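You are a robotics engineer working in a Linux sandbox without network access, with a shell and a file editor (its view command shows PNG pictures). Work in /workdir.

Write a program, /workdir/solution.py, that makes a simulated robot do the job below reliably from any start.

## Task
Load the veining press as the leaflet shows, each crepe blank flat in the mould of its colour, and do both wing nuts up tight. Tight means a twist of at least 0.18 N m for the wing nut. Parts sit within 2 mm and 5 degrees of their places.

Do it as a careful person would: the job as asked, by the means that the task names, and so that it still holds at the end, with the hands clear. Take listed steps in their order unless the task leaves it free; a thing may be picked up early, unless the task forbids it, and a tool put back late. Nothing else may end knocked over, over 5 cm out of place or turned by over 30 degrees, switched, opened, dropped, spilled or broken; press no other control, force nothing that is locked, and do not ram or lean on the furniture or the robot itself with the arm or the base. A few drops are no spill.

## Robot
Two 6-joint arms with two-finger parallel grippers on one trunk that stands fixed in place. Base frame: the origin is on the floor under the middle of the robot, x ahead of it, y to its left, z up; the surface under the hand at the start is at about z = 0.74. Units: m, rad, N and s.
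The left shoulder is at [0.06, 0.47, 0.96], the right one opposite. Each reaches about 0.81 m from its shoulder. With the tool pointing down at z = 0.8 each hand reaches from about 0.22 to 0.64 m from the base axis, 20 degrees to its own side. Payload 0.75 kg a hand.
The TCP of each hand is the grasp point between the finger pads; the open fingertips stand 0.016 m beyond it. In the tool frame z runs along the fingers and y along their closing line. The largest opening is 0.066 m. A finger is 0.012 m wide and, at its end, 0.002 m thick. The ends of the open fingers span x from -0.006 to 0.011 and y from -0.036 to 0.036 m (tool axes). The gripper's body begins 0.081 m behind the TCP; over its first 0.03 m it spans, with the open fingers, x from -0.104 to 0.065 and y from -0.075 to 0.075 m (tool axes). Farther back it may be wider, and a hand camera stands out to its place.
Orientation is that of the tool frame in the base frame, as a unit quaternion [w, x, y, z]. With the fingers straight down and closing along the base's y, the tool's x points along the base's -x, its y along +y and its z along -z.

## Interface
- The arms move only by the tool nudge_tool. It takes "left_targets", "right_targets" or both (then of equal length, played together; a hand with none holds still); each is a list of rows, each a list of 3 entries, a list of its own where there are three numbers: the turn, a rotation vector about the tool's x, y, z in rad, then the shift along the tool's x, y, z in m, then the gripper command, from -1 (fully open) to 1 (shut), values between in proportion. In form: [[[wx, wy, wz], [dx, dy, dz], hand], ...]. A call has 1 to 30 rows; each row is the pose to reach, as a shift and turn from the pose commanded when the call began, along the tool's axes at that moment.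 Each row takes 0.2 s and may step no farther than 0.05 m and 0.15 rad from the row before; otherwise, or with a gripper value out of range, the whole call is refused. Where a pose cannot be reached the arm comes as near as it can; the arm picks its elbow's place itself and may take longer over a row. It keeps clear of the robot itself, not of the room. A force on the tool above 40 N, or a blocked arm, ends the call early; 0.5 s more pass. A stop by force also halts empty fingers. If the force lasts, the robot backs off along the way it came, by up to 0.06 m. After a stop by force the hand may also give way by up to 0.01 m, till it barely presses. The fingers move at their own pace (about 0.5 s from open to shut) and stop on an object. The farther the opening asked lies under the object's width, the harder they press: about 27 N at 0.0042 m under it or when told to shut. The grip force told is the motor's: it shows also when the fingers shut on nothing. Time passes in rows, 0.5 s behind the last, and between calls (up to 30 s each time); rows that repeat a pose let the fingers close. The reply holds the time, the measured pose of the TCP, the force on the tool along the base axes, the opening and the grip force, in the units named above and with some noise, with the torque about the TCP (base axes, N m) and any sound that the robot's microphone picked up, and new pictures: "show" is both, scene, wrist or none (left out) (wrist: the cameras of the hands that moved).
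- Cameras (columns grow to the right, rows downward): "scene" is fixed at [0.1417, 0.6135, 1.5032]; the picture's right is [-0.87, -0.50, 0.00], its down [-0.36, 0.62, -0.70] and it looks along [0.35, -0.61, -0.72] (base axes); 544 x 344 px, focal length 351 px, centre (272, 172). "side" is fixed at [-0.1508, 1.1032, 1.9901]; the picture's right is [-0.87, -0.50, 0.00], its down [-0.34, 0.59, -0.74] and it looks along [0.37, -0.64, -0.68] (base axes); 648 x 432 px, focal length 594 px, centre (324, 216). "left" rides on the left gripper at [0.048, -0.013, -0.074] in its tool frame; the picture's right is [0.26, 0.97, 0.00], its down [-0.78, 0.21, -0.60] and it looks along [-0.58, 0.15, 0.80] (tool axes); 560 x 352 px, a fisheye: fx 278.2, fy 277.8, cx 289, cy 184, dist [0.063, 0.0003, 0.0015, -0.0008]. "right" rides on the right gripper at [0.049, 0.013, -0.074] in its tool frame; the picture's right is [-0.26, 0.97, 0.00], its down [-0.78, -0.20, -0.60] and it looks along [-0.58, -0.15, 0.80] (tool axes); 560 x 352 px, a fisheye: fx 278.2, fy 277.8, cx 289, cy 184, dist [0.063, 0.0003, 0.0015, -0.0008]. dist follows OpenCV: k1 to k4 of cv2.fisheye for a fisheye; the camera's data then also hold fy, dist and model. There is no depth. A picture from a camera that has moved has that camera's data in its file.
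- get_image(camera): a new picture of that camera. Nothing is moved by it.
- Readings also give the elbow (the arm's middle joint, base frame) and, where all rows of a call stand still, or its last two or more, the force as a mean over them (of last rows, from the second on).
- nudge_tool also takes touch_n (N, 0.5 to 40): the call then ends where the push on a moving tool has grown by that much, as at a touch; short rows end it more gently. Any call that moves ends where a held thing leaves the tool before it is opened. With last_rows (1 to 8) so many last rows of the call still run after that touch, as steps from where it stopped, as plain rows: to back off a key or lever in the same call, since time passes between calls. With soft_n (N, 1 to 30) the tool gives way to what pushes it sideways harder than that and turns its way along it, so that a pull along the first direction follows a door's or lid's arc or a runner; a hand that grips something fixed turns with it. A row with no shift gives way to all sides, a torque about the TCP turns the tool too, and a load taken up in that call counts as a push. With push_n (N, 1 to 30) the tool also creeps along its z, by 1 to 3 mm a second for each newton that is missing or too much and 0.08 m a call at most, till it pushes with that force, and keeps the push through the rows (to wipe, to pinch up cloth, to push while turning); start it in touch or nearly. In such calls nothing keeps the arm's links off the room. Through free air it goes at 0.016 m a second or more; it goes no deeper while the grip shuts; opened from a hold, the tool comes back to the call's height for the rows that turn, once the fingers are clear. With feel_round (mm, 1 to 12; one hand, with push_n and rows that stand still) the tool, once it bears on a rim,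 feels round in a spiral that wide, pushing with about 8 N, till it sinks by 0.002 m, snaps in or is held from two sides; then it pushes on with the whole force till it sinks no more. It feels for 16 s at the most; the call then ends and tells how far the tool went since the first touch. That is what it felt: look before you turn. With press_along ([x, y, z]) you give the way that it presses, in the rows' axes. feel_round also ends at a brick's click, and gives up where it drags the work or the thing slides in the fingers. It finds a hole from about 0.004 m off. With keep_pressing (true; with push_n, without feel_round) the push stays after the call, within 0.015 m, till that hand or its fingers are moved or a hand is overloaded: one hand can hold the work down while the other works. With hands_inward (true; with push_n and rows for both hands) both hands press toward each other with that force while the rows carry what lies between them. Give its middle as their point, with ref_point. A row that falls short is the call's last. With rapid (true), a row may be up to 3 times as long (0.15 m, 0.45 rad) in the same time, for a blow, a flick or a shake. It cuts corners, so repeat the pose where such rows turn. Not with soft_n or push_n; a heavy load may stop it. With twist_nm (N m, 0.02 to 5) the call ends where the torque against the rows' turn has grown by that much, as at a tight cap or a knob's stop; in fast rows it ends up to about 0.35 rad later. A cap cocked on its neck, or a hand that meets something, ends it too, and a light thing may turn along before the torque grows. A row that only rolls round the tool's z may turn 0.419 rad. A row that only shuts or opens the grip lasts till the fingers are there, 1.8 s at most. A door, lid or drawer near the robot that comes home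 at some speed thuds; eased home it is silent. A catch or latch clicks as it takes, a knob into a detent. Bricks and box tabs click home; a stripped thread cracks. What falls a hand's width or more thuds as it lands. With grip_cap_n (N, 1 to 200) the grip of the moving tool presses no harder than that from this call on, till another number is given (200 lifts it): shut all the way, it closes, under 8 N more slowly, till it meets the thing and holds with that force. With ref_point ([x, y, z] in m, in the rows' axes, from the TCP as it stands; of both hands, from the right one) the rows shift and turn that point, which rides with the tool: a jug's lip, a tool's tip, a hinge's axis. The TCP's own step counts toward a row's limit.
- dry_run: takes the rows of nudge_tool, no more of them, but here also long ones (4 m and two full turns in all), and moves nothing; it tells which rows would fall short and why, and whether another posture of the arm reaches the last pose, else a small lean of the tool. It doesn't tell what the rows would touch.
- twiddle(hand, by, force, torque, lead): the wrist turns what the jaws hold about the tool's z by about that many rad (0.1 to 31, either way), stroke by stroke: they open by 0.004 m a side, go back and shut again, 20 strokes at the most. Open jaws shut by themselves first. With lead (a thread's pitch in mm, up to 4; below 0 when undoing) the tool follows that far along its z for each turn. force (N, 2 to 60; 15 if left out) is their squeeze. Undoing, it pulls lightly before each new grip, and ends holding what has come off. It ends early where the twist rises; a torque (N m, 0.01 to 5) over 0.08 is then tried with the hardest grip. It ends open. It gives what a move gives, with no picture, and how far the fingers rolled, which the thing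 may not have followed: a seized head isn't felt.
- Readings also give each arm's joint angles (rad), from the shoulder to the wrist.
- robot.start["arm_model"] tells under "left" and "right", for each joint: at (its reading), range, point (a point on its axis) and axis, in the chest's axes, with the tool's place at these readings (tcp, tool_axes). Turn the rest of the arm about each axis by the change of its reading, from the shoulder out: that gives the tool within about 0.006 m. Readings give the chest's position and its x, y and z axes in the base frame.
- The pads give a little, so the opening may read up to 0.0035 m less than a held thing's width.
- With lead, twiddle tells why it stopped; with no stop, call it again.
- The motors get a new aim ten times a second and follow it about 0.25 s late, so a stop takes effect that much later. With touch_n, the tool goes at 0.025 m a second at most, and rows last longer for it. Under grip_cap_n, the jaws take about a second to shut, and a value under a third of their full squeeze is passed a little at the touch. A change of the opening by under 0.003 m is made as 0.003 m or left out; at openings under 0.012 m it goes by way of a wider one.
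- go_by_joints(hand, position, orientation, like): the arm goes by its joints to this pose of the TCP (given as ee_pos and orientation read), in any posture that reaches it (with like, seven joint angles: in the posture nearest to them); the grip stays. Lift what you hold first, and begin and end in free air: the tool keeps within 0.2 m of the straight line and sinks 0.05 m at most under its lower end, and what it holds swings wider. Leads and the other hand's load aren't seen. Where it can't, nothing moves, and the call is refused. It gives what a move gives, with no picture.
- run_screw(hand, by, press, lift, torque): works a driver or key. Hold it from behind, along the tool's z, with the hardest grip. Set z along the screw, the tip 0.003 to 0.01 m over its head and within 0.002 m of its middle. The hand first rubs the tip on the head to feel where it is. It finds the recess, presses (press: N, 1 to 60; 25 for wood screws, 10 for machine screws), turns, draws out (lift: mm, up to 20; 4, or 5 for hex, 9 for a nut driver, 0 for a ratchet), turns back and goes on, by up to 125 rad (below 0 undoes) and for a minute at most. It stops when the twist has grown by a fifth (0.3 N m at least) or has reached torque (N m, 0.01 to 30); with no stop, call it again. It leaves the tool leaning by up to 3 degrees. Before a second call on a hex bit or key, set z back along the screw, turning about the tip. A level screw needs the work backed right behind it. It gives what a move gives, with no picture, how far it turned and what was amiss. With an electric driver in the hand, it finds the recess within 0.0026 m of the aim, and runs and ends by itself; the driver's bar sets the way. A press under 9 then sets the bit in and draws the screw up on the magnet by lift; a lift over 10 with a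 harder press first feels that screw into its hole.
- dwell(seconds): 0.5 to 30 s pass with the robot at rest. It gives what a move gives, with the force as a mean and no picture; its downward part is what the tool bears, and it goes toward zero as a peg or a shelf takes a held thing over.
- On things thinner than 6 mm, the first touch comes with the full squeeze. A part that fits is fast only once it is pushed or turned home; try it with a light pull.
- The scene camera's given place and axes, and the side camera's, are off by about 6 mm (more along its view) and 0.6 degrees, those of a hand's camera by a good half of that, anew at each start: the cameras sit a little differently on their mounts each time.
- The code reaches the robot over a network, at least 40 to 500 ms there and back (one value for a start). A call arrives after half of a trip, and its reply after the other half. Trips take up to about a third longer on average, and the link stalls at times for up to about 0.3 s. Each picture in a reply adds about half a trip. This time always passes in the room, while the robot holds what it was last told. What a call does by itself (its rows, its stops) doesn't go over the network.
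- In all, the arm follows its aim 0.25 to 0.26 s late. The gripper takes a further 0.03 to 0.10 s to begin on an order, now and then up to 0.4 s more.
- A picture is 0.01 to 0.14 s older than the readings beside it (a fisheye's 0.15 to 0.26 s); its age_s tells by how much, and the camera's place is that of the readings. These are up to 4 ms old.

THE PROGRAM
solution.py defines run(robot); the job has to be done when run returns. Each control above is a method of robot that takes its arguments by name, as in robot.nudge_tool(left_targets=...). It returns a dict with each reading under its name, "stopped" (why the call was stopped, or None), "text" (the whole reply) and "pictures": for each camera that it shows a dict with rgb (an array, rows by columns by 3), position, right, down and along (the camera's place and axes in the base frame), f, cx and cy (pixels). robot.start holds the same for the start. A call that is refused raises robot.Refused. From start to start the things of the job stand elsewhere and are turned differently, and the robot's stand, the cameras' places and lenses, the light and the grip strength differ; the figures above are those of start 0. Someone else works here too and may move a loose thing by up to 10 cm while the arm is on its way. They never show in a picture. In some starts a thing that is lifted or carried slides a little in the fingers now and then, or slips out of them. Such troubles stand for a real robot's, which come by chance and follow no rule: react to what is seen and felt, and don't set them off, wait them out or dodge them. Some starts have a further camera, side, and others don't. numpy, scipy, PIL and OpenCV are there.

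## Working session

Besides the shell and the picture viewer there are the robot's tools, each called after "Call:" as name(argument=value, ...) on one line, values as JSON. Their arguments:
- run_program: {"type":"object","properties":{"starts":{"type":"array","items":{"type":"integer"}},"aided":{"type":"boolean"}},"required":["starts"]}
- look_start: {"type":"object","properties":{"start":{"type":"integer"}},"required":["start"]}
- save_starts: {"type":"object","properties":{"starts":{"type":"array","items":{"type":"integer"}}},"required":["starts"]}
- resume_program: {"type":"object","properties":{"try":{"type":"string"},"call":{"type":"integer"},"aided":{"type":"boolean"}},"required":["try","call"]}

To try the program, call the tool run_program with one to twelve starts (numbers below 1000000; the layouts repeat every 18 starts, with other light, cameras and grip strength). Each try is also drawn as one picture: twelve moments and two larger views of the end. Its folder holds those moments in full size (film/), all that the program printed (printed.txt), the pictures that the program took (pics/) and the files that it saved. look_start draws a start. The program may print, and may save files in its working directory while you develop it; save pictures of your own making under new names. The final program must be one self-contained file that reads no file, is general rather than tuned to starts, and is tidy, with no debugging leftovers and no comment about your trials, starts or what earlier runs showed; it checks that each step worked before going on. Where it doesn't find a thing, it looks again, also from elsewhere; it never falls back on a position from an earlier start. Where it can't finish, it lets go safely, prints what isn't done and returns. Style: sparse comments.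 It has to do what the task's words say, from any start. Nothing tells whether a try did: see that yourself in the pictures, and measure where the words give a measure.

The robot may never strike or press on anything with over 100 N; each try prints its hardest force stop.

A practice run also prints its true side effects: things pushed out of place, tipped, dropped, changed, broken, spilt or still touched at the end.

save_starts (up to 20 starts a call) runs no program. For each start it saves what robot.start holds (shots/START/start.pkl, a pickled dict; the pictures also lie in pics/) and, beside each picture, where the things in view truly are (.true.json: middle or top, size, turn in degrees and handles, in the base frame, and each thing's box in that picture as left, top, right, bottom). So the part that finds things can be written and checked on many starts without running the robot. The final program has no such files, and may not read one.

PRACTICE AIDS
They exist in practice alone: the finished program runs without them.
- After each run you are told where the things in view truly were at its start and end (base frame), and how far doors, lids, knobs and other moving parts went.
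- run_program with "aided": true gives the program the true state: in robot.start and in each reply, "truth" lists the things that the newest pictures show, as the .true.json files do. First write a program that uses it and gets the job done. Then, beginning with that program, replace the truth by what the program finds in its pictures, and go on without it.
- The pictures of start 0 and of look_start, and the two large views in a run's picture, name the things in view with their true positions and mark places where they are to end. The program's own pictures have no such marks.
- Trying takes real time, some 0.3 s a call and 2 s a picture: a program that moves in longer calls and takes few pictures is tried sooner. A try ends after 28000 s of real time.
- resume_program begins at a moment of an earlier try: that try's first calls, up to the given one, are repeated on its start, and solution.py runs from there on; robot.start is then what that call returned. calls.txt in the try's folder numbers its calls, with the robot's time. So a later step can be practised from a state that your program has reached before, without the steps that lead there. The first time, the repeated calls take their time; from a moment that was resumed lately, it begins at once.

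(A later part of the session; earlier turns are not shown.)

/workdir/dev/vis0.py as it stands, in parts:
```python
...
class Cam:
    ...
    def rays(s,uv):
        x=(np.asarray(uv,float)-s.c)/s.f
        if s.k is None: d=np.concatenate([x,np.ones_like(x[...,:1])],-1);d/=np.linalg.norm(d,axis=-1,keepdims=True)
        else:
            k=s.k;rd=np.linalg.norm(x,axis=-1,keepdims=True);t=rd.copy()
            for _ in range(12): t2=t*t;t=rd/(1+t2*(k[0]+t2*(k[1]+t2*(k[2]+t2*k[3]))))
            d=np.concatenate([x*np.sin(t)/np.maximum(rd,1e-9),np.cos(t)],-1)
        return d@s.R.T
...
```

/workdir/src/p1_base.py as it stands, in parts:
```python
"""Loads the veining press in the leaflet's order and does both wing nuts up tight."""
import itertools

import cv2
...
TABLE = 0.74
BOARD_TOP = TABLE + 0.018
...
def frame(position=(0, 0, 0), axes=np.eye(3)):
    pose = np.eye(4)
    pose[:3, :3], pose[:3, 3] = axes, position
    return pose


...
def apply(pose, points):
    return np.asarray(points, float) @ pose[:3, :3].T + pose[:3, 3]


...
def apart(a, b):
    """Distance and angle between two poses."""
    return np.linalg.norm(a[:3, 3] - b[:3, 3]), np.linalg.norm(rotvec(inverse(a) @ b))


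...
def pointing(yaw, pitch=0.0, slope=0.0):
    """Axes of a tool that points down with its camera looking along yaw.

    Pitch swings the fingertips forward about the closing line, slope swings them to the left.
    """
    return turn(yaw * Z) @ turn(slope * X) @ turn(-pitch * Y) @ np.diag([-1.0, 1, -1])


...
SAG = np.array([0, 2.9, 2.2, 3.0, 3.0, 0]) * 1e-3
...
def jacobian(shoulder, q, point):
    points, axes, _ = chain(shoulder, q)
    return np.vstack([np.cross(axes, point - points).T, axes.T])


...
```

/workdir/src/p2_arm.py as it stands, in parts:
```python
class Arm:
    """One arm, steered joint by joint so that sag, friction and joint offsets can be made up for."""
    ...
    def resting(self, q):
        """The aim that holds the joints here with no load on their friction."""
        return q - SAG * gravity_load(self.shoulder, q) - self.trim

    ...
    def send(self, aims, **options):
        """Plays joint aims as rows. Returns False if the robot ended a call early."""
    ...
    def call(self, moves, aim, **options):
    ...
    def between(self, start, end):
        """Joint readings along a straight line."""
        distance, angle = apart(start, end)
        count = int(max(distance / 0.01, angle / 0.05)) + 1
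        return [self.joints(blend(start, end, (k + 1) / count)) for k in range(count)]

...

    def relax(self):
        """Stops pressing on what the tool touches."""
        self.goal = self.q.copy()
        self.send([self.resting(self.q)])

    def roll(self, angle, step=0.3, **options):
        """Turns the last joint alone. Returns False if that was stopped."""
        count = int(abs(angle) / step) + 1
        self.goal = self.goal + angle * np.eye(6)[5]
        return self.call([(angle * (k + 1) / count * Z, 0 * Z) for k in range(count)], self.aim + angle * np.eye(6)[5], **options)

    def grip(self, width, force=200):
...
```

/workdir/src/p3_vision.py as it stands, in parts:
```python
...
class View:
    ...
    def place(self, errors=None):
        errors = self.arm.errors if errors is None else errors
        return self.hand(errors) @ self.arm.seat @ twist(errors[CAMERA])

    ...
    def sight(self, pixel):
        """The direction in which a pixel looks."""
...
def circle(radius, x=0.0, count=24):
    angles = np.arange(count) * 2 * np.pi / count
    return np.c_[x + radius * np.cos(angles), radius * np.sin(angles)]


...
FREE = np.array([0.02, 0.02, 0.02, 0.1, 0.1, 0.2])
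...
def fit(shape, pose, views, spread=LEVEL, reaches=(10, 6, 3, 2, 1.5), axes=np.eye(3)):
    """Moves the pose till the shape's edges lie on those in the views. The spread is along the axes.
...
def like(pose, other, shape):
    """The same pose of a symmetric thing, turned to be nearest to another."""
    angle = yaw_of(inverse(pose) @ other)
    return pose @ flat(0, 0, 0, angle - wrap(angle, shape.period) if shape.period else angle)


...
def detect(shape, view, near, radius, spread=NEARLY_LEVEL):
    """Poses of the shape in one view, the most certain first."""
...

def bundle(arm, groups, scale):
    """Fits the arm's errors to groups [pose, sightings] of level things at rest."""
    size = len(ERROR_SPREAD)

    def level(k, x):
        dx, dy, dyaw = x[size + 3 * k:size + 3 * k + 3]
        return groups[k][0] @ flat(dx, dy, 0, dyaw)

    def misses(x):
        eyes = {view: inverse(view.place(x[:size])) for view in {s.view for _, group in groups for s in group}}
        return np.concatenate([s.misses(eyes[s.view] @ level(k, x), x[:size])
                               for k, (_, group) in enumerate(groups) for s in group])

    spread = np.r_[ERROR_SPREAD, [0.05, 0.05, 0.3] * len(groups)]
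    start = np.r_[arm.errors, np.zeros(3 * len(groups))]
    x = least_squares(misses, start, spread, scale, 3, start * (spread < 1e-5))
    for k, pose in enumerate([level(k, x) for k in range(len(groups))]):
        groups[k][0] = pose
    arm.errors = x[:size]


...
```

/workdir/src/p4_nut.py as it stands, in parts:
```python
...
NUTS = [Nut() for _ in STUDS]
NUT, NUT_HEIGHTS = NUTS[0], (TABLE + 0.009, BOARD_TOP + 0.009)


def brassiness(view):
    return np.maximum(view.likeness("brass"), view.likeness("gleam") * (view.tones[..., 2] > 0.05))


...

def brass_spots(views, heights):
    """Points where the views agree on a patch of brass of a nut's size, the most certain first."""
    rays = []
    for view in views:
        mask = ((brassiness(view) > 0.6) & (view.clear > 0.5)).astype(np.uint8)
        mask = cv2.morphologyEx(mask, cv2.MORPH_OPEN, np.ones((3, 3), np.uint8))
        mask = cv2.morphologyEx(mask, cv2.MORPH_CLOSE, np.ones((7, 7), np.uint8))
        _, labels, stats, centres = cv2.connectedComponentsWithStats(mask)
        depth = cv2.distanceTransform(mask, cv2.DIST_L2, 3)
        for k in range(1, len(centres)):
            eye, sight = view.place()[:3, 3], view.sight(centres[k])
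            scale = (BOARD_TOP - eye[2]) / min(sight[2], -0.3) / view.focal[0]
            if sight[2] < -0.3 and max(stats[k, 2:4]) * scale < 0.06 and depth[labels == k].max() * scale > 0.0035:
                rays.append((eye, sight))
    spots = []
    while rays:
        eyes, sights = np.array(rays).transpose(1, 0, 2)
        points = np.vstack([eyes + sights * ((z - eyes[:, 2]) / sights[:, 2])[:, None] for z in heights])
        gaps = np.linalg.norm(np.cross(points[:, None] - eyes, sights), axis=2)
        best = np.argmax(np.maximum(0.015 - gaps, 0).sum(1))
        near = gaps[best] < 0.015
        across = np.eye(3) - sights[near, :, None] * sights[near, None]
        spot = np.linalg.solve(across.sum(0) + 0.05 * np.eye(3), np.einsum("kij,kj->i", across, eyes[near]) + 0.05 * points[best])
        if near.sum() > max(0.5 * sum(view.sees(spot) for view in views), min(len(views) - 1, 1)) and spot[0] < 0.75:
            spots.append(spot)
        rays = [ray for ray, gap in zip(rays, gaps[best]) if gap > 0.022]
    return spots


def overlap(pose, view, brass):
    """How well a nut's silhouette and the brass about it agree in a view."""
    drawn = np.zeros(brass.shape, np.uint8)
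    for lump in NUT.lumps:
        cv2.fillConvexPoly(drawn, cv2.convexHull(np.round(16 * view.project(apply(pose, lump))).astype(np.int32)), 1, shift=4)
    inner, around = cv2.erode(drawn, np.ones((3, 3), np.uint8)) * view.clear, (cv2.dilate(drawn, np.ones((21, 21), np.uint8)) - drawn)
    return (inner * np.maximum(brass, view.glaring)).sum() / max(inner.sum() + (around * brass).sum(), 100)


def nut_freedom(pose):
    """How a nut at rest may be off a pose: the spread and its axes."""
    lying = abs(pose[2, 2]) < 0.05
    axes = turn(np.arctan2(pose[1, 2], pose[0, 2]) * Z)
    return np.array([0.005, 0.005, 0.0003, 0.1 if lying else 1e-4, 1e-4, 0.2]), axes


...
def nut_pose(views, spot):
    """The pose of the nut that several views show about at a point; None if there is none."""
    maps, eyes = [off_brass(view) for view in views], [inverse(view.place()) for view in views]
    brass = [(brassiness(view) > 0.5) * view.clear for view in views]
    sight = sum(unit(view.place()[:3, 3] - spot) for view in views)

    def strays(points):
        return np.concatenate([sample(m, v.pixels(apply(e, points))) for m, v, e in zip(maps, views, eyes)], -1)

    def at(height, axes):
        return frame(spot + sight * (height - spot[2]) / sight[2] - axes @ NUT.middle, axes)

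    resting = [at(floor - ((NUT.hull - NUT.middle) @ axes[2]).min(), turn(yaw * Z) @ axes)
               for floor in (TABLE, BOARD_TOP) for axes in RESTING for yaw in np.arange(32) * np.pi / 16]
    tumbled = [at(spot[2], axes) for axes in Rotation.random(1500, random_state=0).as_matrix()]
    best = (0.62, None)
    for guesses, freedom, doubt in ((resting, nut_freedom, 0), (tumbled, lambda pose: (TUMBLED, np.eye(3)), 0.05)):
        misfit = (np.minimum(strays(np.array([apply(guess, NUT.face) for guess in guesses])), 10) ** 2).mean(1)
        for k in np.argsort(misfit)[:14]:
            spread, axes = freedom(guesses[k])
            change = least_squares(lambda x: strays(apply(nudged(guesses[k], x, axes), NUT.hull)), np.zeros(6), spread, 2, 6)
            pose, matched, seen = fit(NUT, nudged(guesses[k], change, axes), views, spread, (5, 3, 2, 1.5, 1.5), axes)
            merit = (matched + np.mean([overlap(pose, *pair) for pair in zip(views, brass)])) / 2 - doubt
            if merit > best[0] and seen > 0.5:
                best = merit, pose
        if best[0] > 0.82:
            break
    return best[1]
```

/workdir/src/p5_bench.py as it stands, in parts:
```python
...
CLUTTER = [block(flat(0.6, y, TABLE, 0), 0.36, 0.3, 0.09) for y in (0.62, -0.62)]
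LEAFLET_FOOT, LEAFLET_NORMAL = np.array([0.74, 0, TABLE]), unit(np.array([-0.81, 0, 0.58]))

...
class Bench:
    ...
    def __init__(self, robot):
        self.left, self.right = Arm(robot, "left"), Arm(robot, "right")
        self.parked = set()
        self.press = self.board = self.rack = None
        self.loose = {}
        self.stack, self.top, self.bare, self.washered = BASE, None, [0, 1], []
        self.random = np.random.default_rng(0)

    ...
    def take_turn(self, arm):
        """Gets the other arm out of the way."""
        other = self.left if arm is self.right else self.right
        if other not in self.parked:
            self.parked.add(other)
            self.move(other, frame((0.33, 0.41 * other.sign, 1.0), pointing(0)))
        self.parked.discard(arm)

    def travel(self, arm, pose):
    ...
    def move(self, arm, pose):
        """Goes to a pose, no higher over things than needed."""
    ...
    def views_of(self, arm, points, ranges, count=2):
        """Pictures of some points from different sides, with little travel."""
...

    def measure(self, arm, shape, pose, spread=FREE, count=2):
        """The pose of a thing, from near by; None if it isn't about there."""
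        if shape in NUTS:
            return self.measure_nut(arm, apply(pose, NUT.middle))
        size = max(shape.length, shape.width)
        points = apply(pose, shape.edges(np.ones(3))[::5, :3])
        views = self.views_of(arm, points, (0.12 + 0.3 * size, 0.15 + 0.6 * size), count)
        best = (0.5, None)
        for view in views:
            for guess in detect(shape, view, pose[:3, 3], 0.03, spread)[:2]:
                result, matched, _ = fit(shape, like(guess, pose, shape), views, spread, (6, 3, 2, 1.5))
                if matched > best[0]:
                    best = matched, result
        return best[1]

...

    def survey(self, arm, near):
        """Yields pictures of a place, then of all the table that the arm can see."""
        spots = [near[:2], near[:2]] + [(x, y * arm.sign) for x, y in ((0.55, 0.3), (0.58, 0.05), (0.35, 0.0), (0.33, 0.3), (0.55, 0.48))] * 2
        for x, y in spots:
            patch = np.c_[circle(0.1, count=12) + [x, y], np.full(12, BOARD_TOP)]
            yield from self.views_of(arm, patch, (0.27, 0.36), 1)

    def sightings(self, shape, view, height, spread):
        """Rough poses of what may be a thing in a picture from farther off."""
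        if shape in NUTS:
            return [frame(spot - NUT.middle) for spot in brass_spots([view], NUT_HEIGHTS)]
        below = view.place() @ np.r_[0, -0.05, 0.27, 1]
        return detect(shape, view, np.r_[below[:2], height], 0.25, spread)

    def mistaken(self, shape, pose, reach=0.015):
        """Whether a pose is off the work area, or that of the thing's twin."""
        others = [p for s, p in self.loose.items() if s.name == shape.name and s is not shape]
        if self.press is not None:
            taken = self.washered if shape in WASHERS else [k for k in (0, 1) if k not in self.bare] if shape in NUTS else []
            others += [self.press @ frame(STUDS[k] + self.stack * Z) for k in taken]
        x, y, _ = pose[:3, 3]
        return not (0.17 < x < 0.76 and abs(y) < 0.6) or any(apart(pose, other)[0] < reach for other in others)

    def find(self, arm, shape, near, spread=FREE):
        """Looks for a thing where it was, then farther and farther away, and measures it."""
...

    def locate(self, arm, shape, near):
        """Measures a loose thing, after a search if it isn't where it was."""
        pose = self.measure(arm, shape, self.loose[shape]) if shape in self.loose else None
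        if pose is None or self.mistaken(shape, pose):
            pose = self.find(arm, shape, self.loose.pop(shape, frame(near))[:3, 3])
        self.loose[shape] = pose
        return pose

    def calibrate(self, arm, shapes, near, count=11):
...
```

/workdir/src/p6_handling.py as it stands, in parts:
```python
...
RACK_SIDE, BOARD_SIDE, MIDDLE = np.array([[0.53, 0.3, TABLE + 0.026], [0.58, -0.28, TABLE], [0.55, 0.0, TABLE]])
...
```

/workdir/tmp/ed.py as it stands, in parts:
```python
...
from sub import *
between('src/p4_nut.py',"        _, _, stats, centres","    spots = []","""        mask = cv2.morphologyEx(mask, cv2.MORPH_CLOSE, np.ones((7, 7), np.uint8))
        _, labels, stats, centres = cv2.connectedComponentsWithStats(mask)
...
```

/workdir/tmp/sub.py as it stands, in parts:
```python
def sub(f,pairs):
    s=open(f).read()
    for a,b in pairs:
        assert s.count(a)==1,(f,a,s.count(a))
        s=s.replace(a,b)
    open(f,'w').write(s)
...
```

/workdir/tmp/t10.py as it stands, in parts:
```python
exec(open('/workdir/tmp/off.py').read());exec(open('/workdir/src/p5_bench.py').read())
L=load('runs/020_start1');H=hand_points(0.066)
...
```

View /workdir/tmp/a.png

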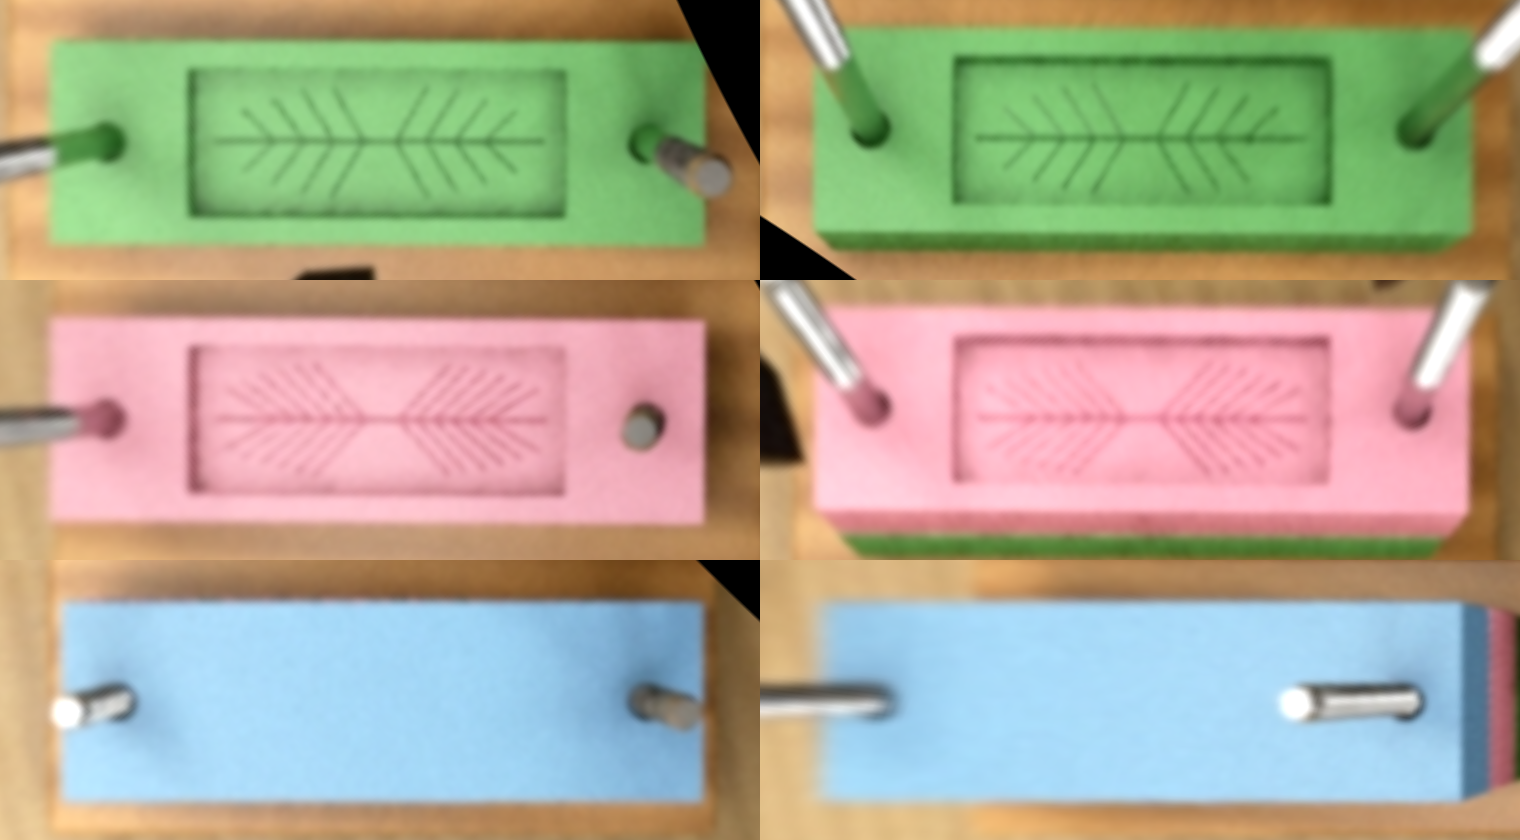

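```bash
cd /workdir; cp -r src tmp/src_ctx7a; sed -n 76,100p runs/044_start1/dbg.txt | cut -c1-200; cat > tmp/ed1.py <<'E'
import sys;sys.path.insert(0,'/workdir/tmp')
from sub import *
sub('src/p2_arm.py',[('''    def relax(self):
        """Stops pressing on what the tool touches."""
        self.goal = self.q.copy()
        self.send([self.resting(self.q)])
''','''    def push(self, force):
        """Presses straight down on what the tool touches; with no force, stops pressing."""
        self.goal = self.q.copy()
        levers = jacobian(self.shoulder, self.q, self.pose[:3, 3])[2]
        self.send([self.resting(self.q) - part * force * SAG * levers for part in (0.5, 1)])
'''),
('''        return self.call([(angle * (k + 1) / count * Z, 0 * Z) for k in range(count)], self.aim + angle * np.eye(6)[5], **options)
''','''        moves = [(angle * (k + 1) / count * Z, 0 * Z) for k in range(count)]
        return self.call(moves, self.aim + angle * np.eye(6)[5], **options)

    @property
    def torque(self):
        """What resists a clockwise turn of the downward tool."""
        return self.reply[self.side + "_torque"][2]
''')])
sub('src/p3_vision.py',[('''def bundle(arm,''','''def pose_in(shape, views, rough, spread=FREE):
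    """The pose that several views show about at a rough one; None if there is none."""
    best = (0.5, None)
    for view in views:
        for guess in detect(shape, view, rough[:3, 3], 0.03, spread)[:2]:
            pose, matched, _ = fit(shape, like(guess, rough, shape), views, spread, (6, 3, 2, 1.5))
            if matched > best[0]:
                best = matched, pose
    return best[1]


def bundle(arm,''')])
sub('src/p4_nut.py',[('NUT, NUT_HEIGHTS = NUTS[0], (TABLE + 0.009, BOARD_TOP + 0.009)','NUT = NUTS[0]'),
('''def brass_spots(views, heights):
    """Points where''','''def brass_spots(views, height):
    """Points about at a height where'''),
('''            scale = (BOARD_TOP - eye[2]) / min(sight[2], -0.3) / view.focal[0]
            if sight[2] < -0.3 and max(stats[k, 2:4]) * scale < 0.06 and depth[labels == k].max() * scale > 0.0035:
                rays.append((eye, sight))
''','''            scale, patch = (height - eye[2]) / min(sight[2], -0.3) / view.focal[0], labels == k
            sized = max(stats[k, 2:4]) * scale < 0.06 and depth[patch].max() * scale > 0.0035 and stats[k, 4] * scale ** 2 > 1e-4
            redness, yellowness, _ = view.tones[patch].T
            if sight[2] < -0.3 and sized and -0.31 < np.median(redness) < 0.02 and np.percentile(yellowness, 80) > 0.55:
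                rays.append((eye, sight))
'''),
('''        points = np.vstack([eyes + sights * ((z - eyes[:, 2]) / sights[:, 2])[:, None] for z in heights])
''','''        points = eyes + sights * ((height - eyes[:, 2]) / sights[:, 2])[:, None]
'''),
('''def nut_freedom(pose):''','''def nut_merit(pose, matched, views):
    return (matched + np.mean([overlap(pose, view, (brassiness(view) > 0.5) * view.clear) for view in views])) / 2


def upright_nut(views, guesses, spread):
    """The pose of an upright nut that is near one of some guesses; None if there is none."""
    fits = [fit(NUT, guess, views, spread, (9, 6, 4, 2, 1.5)) for guess in guesses]
    merits = [nut_merit(pose, matched, views) * (seen > 0.4) for pose, matched, seen in fits]
    return fits[np.argmax(merits)][0] if max(merits) > 0.55 else None


def nut_freedom(pose):'''),
('''    brass = [(brassiness(view) > 0.5) * view.clear for view in views]
''',''),
('''(matched + np.mean([overlap(pose, *pair) for pair in zip(views, brass)])) / 2 - doubt''','nut_merit(pose, matched, views) - doubt'),
('''def overlap(pose, view, brass):
    """How well a nut's silhouette and the brass about it agree in a view."""
''','''def overlap(pose, view):
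    """How well a nut's silhouette and the brass about it agree in a view."""
    brass = (brassiness(view) > 0.5) * view.clear
'''),
('overlap(pose, view, (brassiness(view) > 0.5) * view.clear) for','overlap(pose, view) for'),
('''def brassiness(view):
''','''@functools.lru_cache(4)
def brassiness(view):
'''),
])
sub('src/p1_base.py',[('import itertools\n','import functools\nimport itertools\n')])
between('src/p5_bench.py','    def measure(self','    def survey(self','''    def close_views(self, arm, shape, pose, count=2):
        size = max(shape.length, shape.width)
        return self.views_of(arm, apply(pose, shape.rims[::5, :3]), (0.12 + 0.3 * size, 0.15 + 0.6 * size), count)

    def nut_views(self, arm, middle):
        return self.views_of(arm, middle + np.c_[circle(0.02, count=11), np.full(11, -0.004)], (0.12, 0.17), 3)

    def measure(self, arm, shape, pose, spread=FREE):
        """The pose of a thing, from near by; None if it isn't about there."""
        if shape not in NUTS:
            return pose_in(shape, self.close_views(arm, shape, pose), pose, spread)
        middle = apply(pose, NUT.middle)
        views = self.nut_views(arm, middle)
        for spot in sorted(brass_spots(views, middle[2]), key=lambda spot: np.linalg.norm(spot - middle)):
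            pose = nut_pose(views, spot) if np.linalg.norm(spot - middle) < 0.035 else None
            if pose is not None:
                return pose
        return None

''')
between('src/p5_bench.py','    def sightings(self','    def mistaken(self','''    def sightings(self, shape, view, height, spread):
        """Yields rough poses of what may be a thing in a picture from farther off."""
        heights = [height]
        if spread is FREE:
            heights += [z for z in (TABLE + 0.009, TABLE + self.stack) if abs(z - height) > 0.012]
        x, y, _ = apply(view.place(), (0, -0.05, 0.27))
        for z in heights:
            if shape in NUTS:
                poses = [frame(spot - NUT.middle) for spot in brass_spots([view], z + NUT.middle[2])]
            else:
                poses = detect(shape, view, np.array([x, y, z]), 0.25, spread)
            yield from (pose for pose in poses if z != TABLE + self.stack or apart(pose, self.press)[0] < 0.13)

''')
sub('src/p5_bench.py',[('''    def locate(self, arm, shape, near):
        """Measures a loose thing, after a search if it isn't where it was."""
        pose = self.measure(arm, shape, self.loose[shape]) if shape in self.loose else None
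        if pose is None or self.mistaken(shape, pose):
            pose = self.find(arm, shape, self.loose.pop(shape, frame(near))[:3, 3])
        self.loose[shape] = pose
        return pose
''','''    def locate(self, arm, shape):
        """Measures a loose thing, after a search if it isn't where it was."""
        pose = self.measure(arm, shape, self.loose[shape]) if shape in self.loose else None
        if pose is None or self.mistaken(shape, pose):
            near = self.loose.pop(shape)[:3, 3] if shape in self.loose else RACK_SIDE if arm is self.left else BOARD_SIDE
            pose = self.find(arm, shape, near)
        self.loose[shape] = pose
        return pose
'''),
('''LEAFLET_FOOT, LEAF''','''RACK_SIDE, BOARD_SIDE, MIDDLE = np.array([[0.53, 0.3, TABLE + 0.026], [0.58, -0.28, TABLE + 0.009], [0.55, 0.0, TABLE]])
LEAFLET_FOOT, LEAF'''),
('''        self.left, self.right = Arm(robot, "left"), Arm(robot, "right")
''','''        self.arms = self.left, self.right = Arm(robot, "left"), Arm(robot, "right")
'''),
('''            self.parked.add(other)
            self.move(other, frame((0.33, 0.41 * other.sign, 1.0), pointing(0)))
        self.parked.discard(arm)
''','''            self.park(other)
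        self.parked.discard(arm)

    def park(self, arm):
        self.move(arm, frame((0.33, 0.41 * arm.sign, 1.0), pointing(0)))
        self.parked.add(arm)
'''),
])
E
python3 tmp/ed1.py
```

```text
 861 #416    at [ 0.53 -1.49  0.23  0.53 -1.07  0.6 ] open 51.0
 868 #422    at [ 0.18 -0.14  1.5   0.18  0.14  1.63] open 51.0
 871 #424    at [ 0.57 -0.68 -7.53  0.58  0.45 -8.49] open 51.0
 889 #434 measure left pressure plate -> (328.7 8.4 804.3 yaw -16.9 tilt 0.4 roll -0)
 889 #434 SAVED s4 at call 434
 904 #439 measure right washer -> (415.0 -171.3 766.7 yaw -102.8 tilt 0.9 roll -1)
 904 #439 choose_seat right washer -> pos [ 0.   0.  13.5] toolz [ 0.  0. -1.] tooly [0. 1. 0.]
 904 #439 pick washer at (415.0 -171.3 766.7 yaw -102.8 tilt 0.9 roll -1) toolz [ 0.01  0.01 -1.  ] tooly [ 0.98 -0.22  0.01] seat [ 0.   0.  13.5] (0.04, 200)
 918 #449    held washer m 0.96 moved [-0.6  -0.9   0.    1.26 -1.19  0.  ]
 918 #449    picked open 22.7 vs plan [ 0.01 -0.09 -0.06  1.21 -0.87  0.25]
 929 #455    fit studs 2 (330.1 6.2 740.0 yaw 163.5 tilt 0.0 roll -0) m 0.83 s 1.00 moved [ 1.05 -2.    0.   -0.   -0.    0.47]
 937 #461    at [0.01 0.18 3.15] open 22.7
 940 #463    at [ 0.75 -0.36 -2.6 ] open 22.7
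 953 #475    at [0.25 0.12 1.29] open 22.7
 955 #477    held washer m 1.00 moved [ 0.14 -0.01 -0.    0.38  3.87  0.03]
 955 #477    at [ 0.93 -0.26 -1.6 ] open 22.7
 964 #485    at [-0.19 -0.08  2.39] open 22.7
 967 #487    at [ 0.33 -0.07 -6.35] open 22.7
 983 #496 measure right washer -> (267.2 24.4 817.9 yaw 67.3 tilt 3.5 roll -3)
 993 #500 measure right washer -> (399.4 -291.1 767.2 yaw -96.1 tilt 1.3 roll -1)
 993 #500 choose_seat right washer -> pos [ 0.   0.  13.5] toolz [ 0.  0. -1.] tooly [0. 1. 0.]
 993 #500 pick washer at (399.4 -291.1 767.2 yaw -96.1 tilt 1.3 roll -1) toolz [-0.02  0.01 -1.  ] tooly [ 0.99 -0.11 -0.02] seat [ 0.   0.  13.5] (0.04, 200)
1010 #509    held washer m 0.98 moved [ 0.44  0.68 -0.   -3.61 -0.45 -0.02]
1010 #509    picked open 22.7 vs plan [-0.12  0.12  0.82 -3.1  -0.57 -0.01]
1020 #513    fit studs 2 (330.5 5.6 740.0 yaw 164.0 tilt 0.0 roll -0) m 0.71 s 1.00 moved [ 0.37 -0.58  0.    0.    0.    0.46]
```

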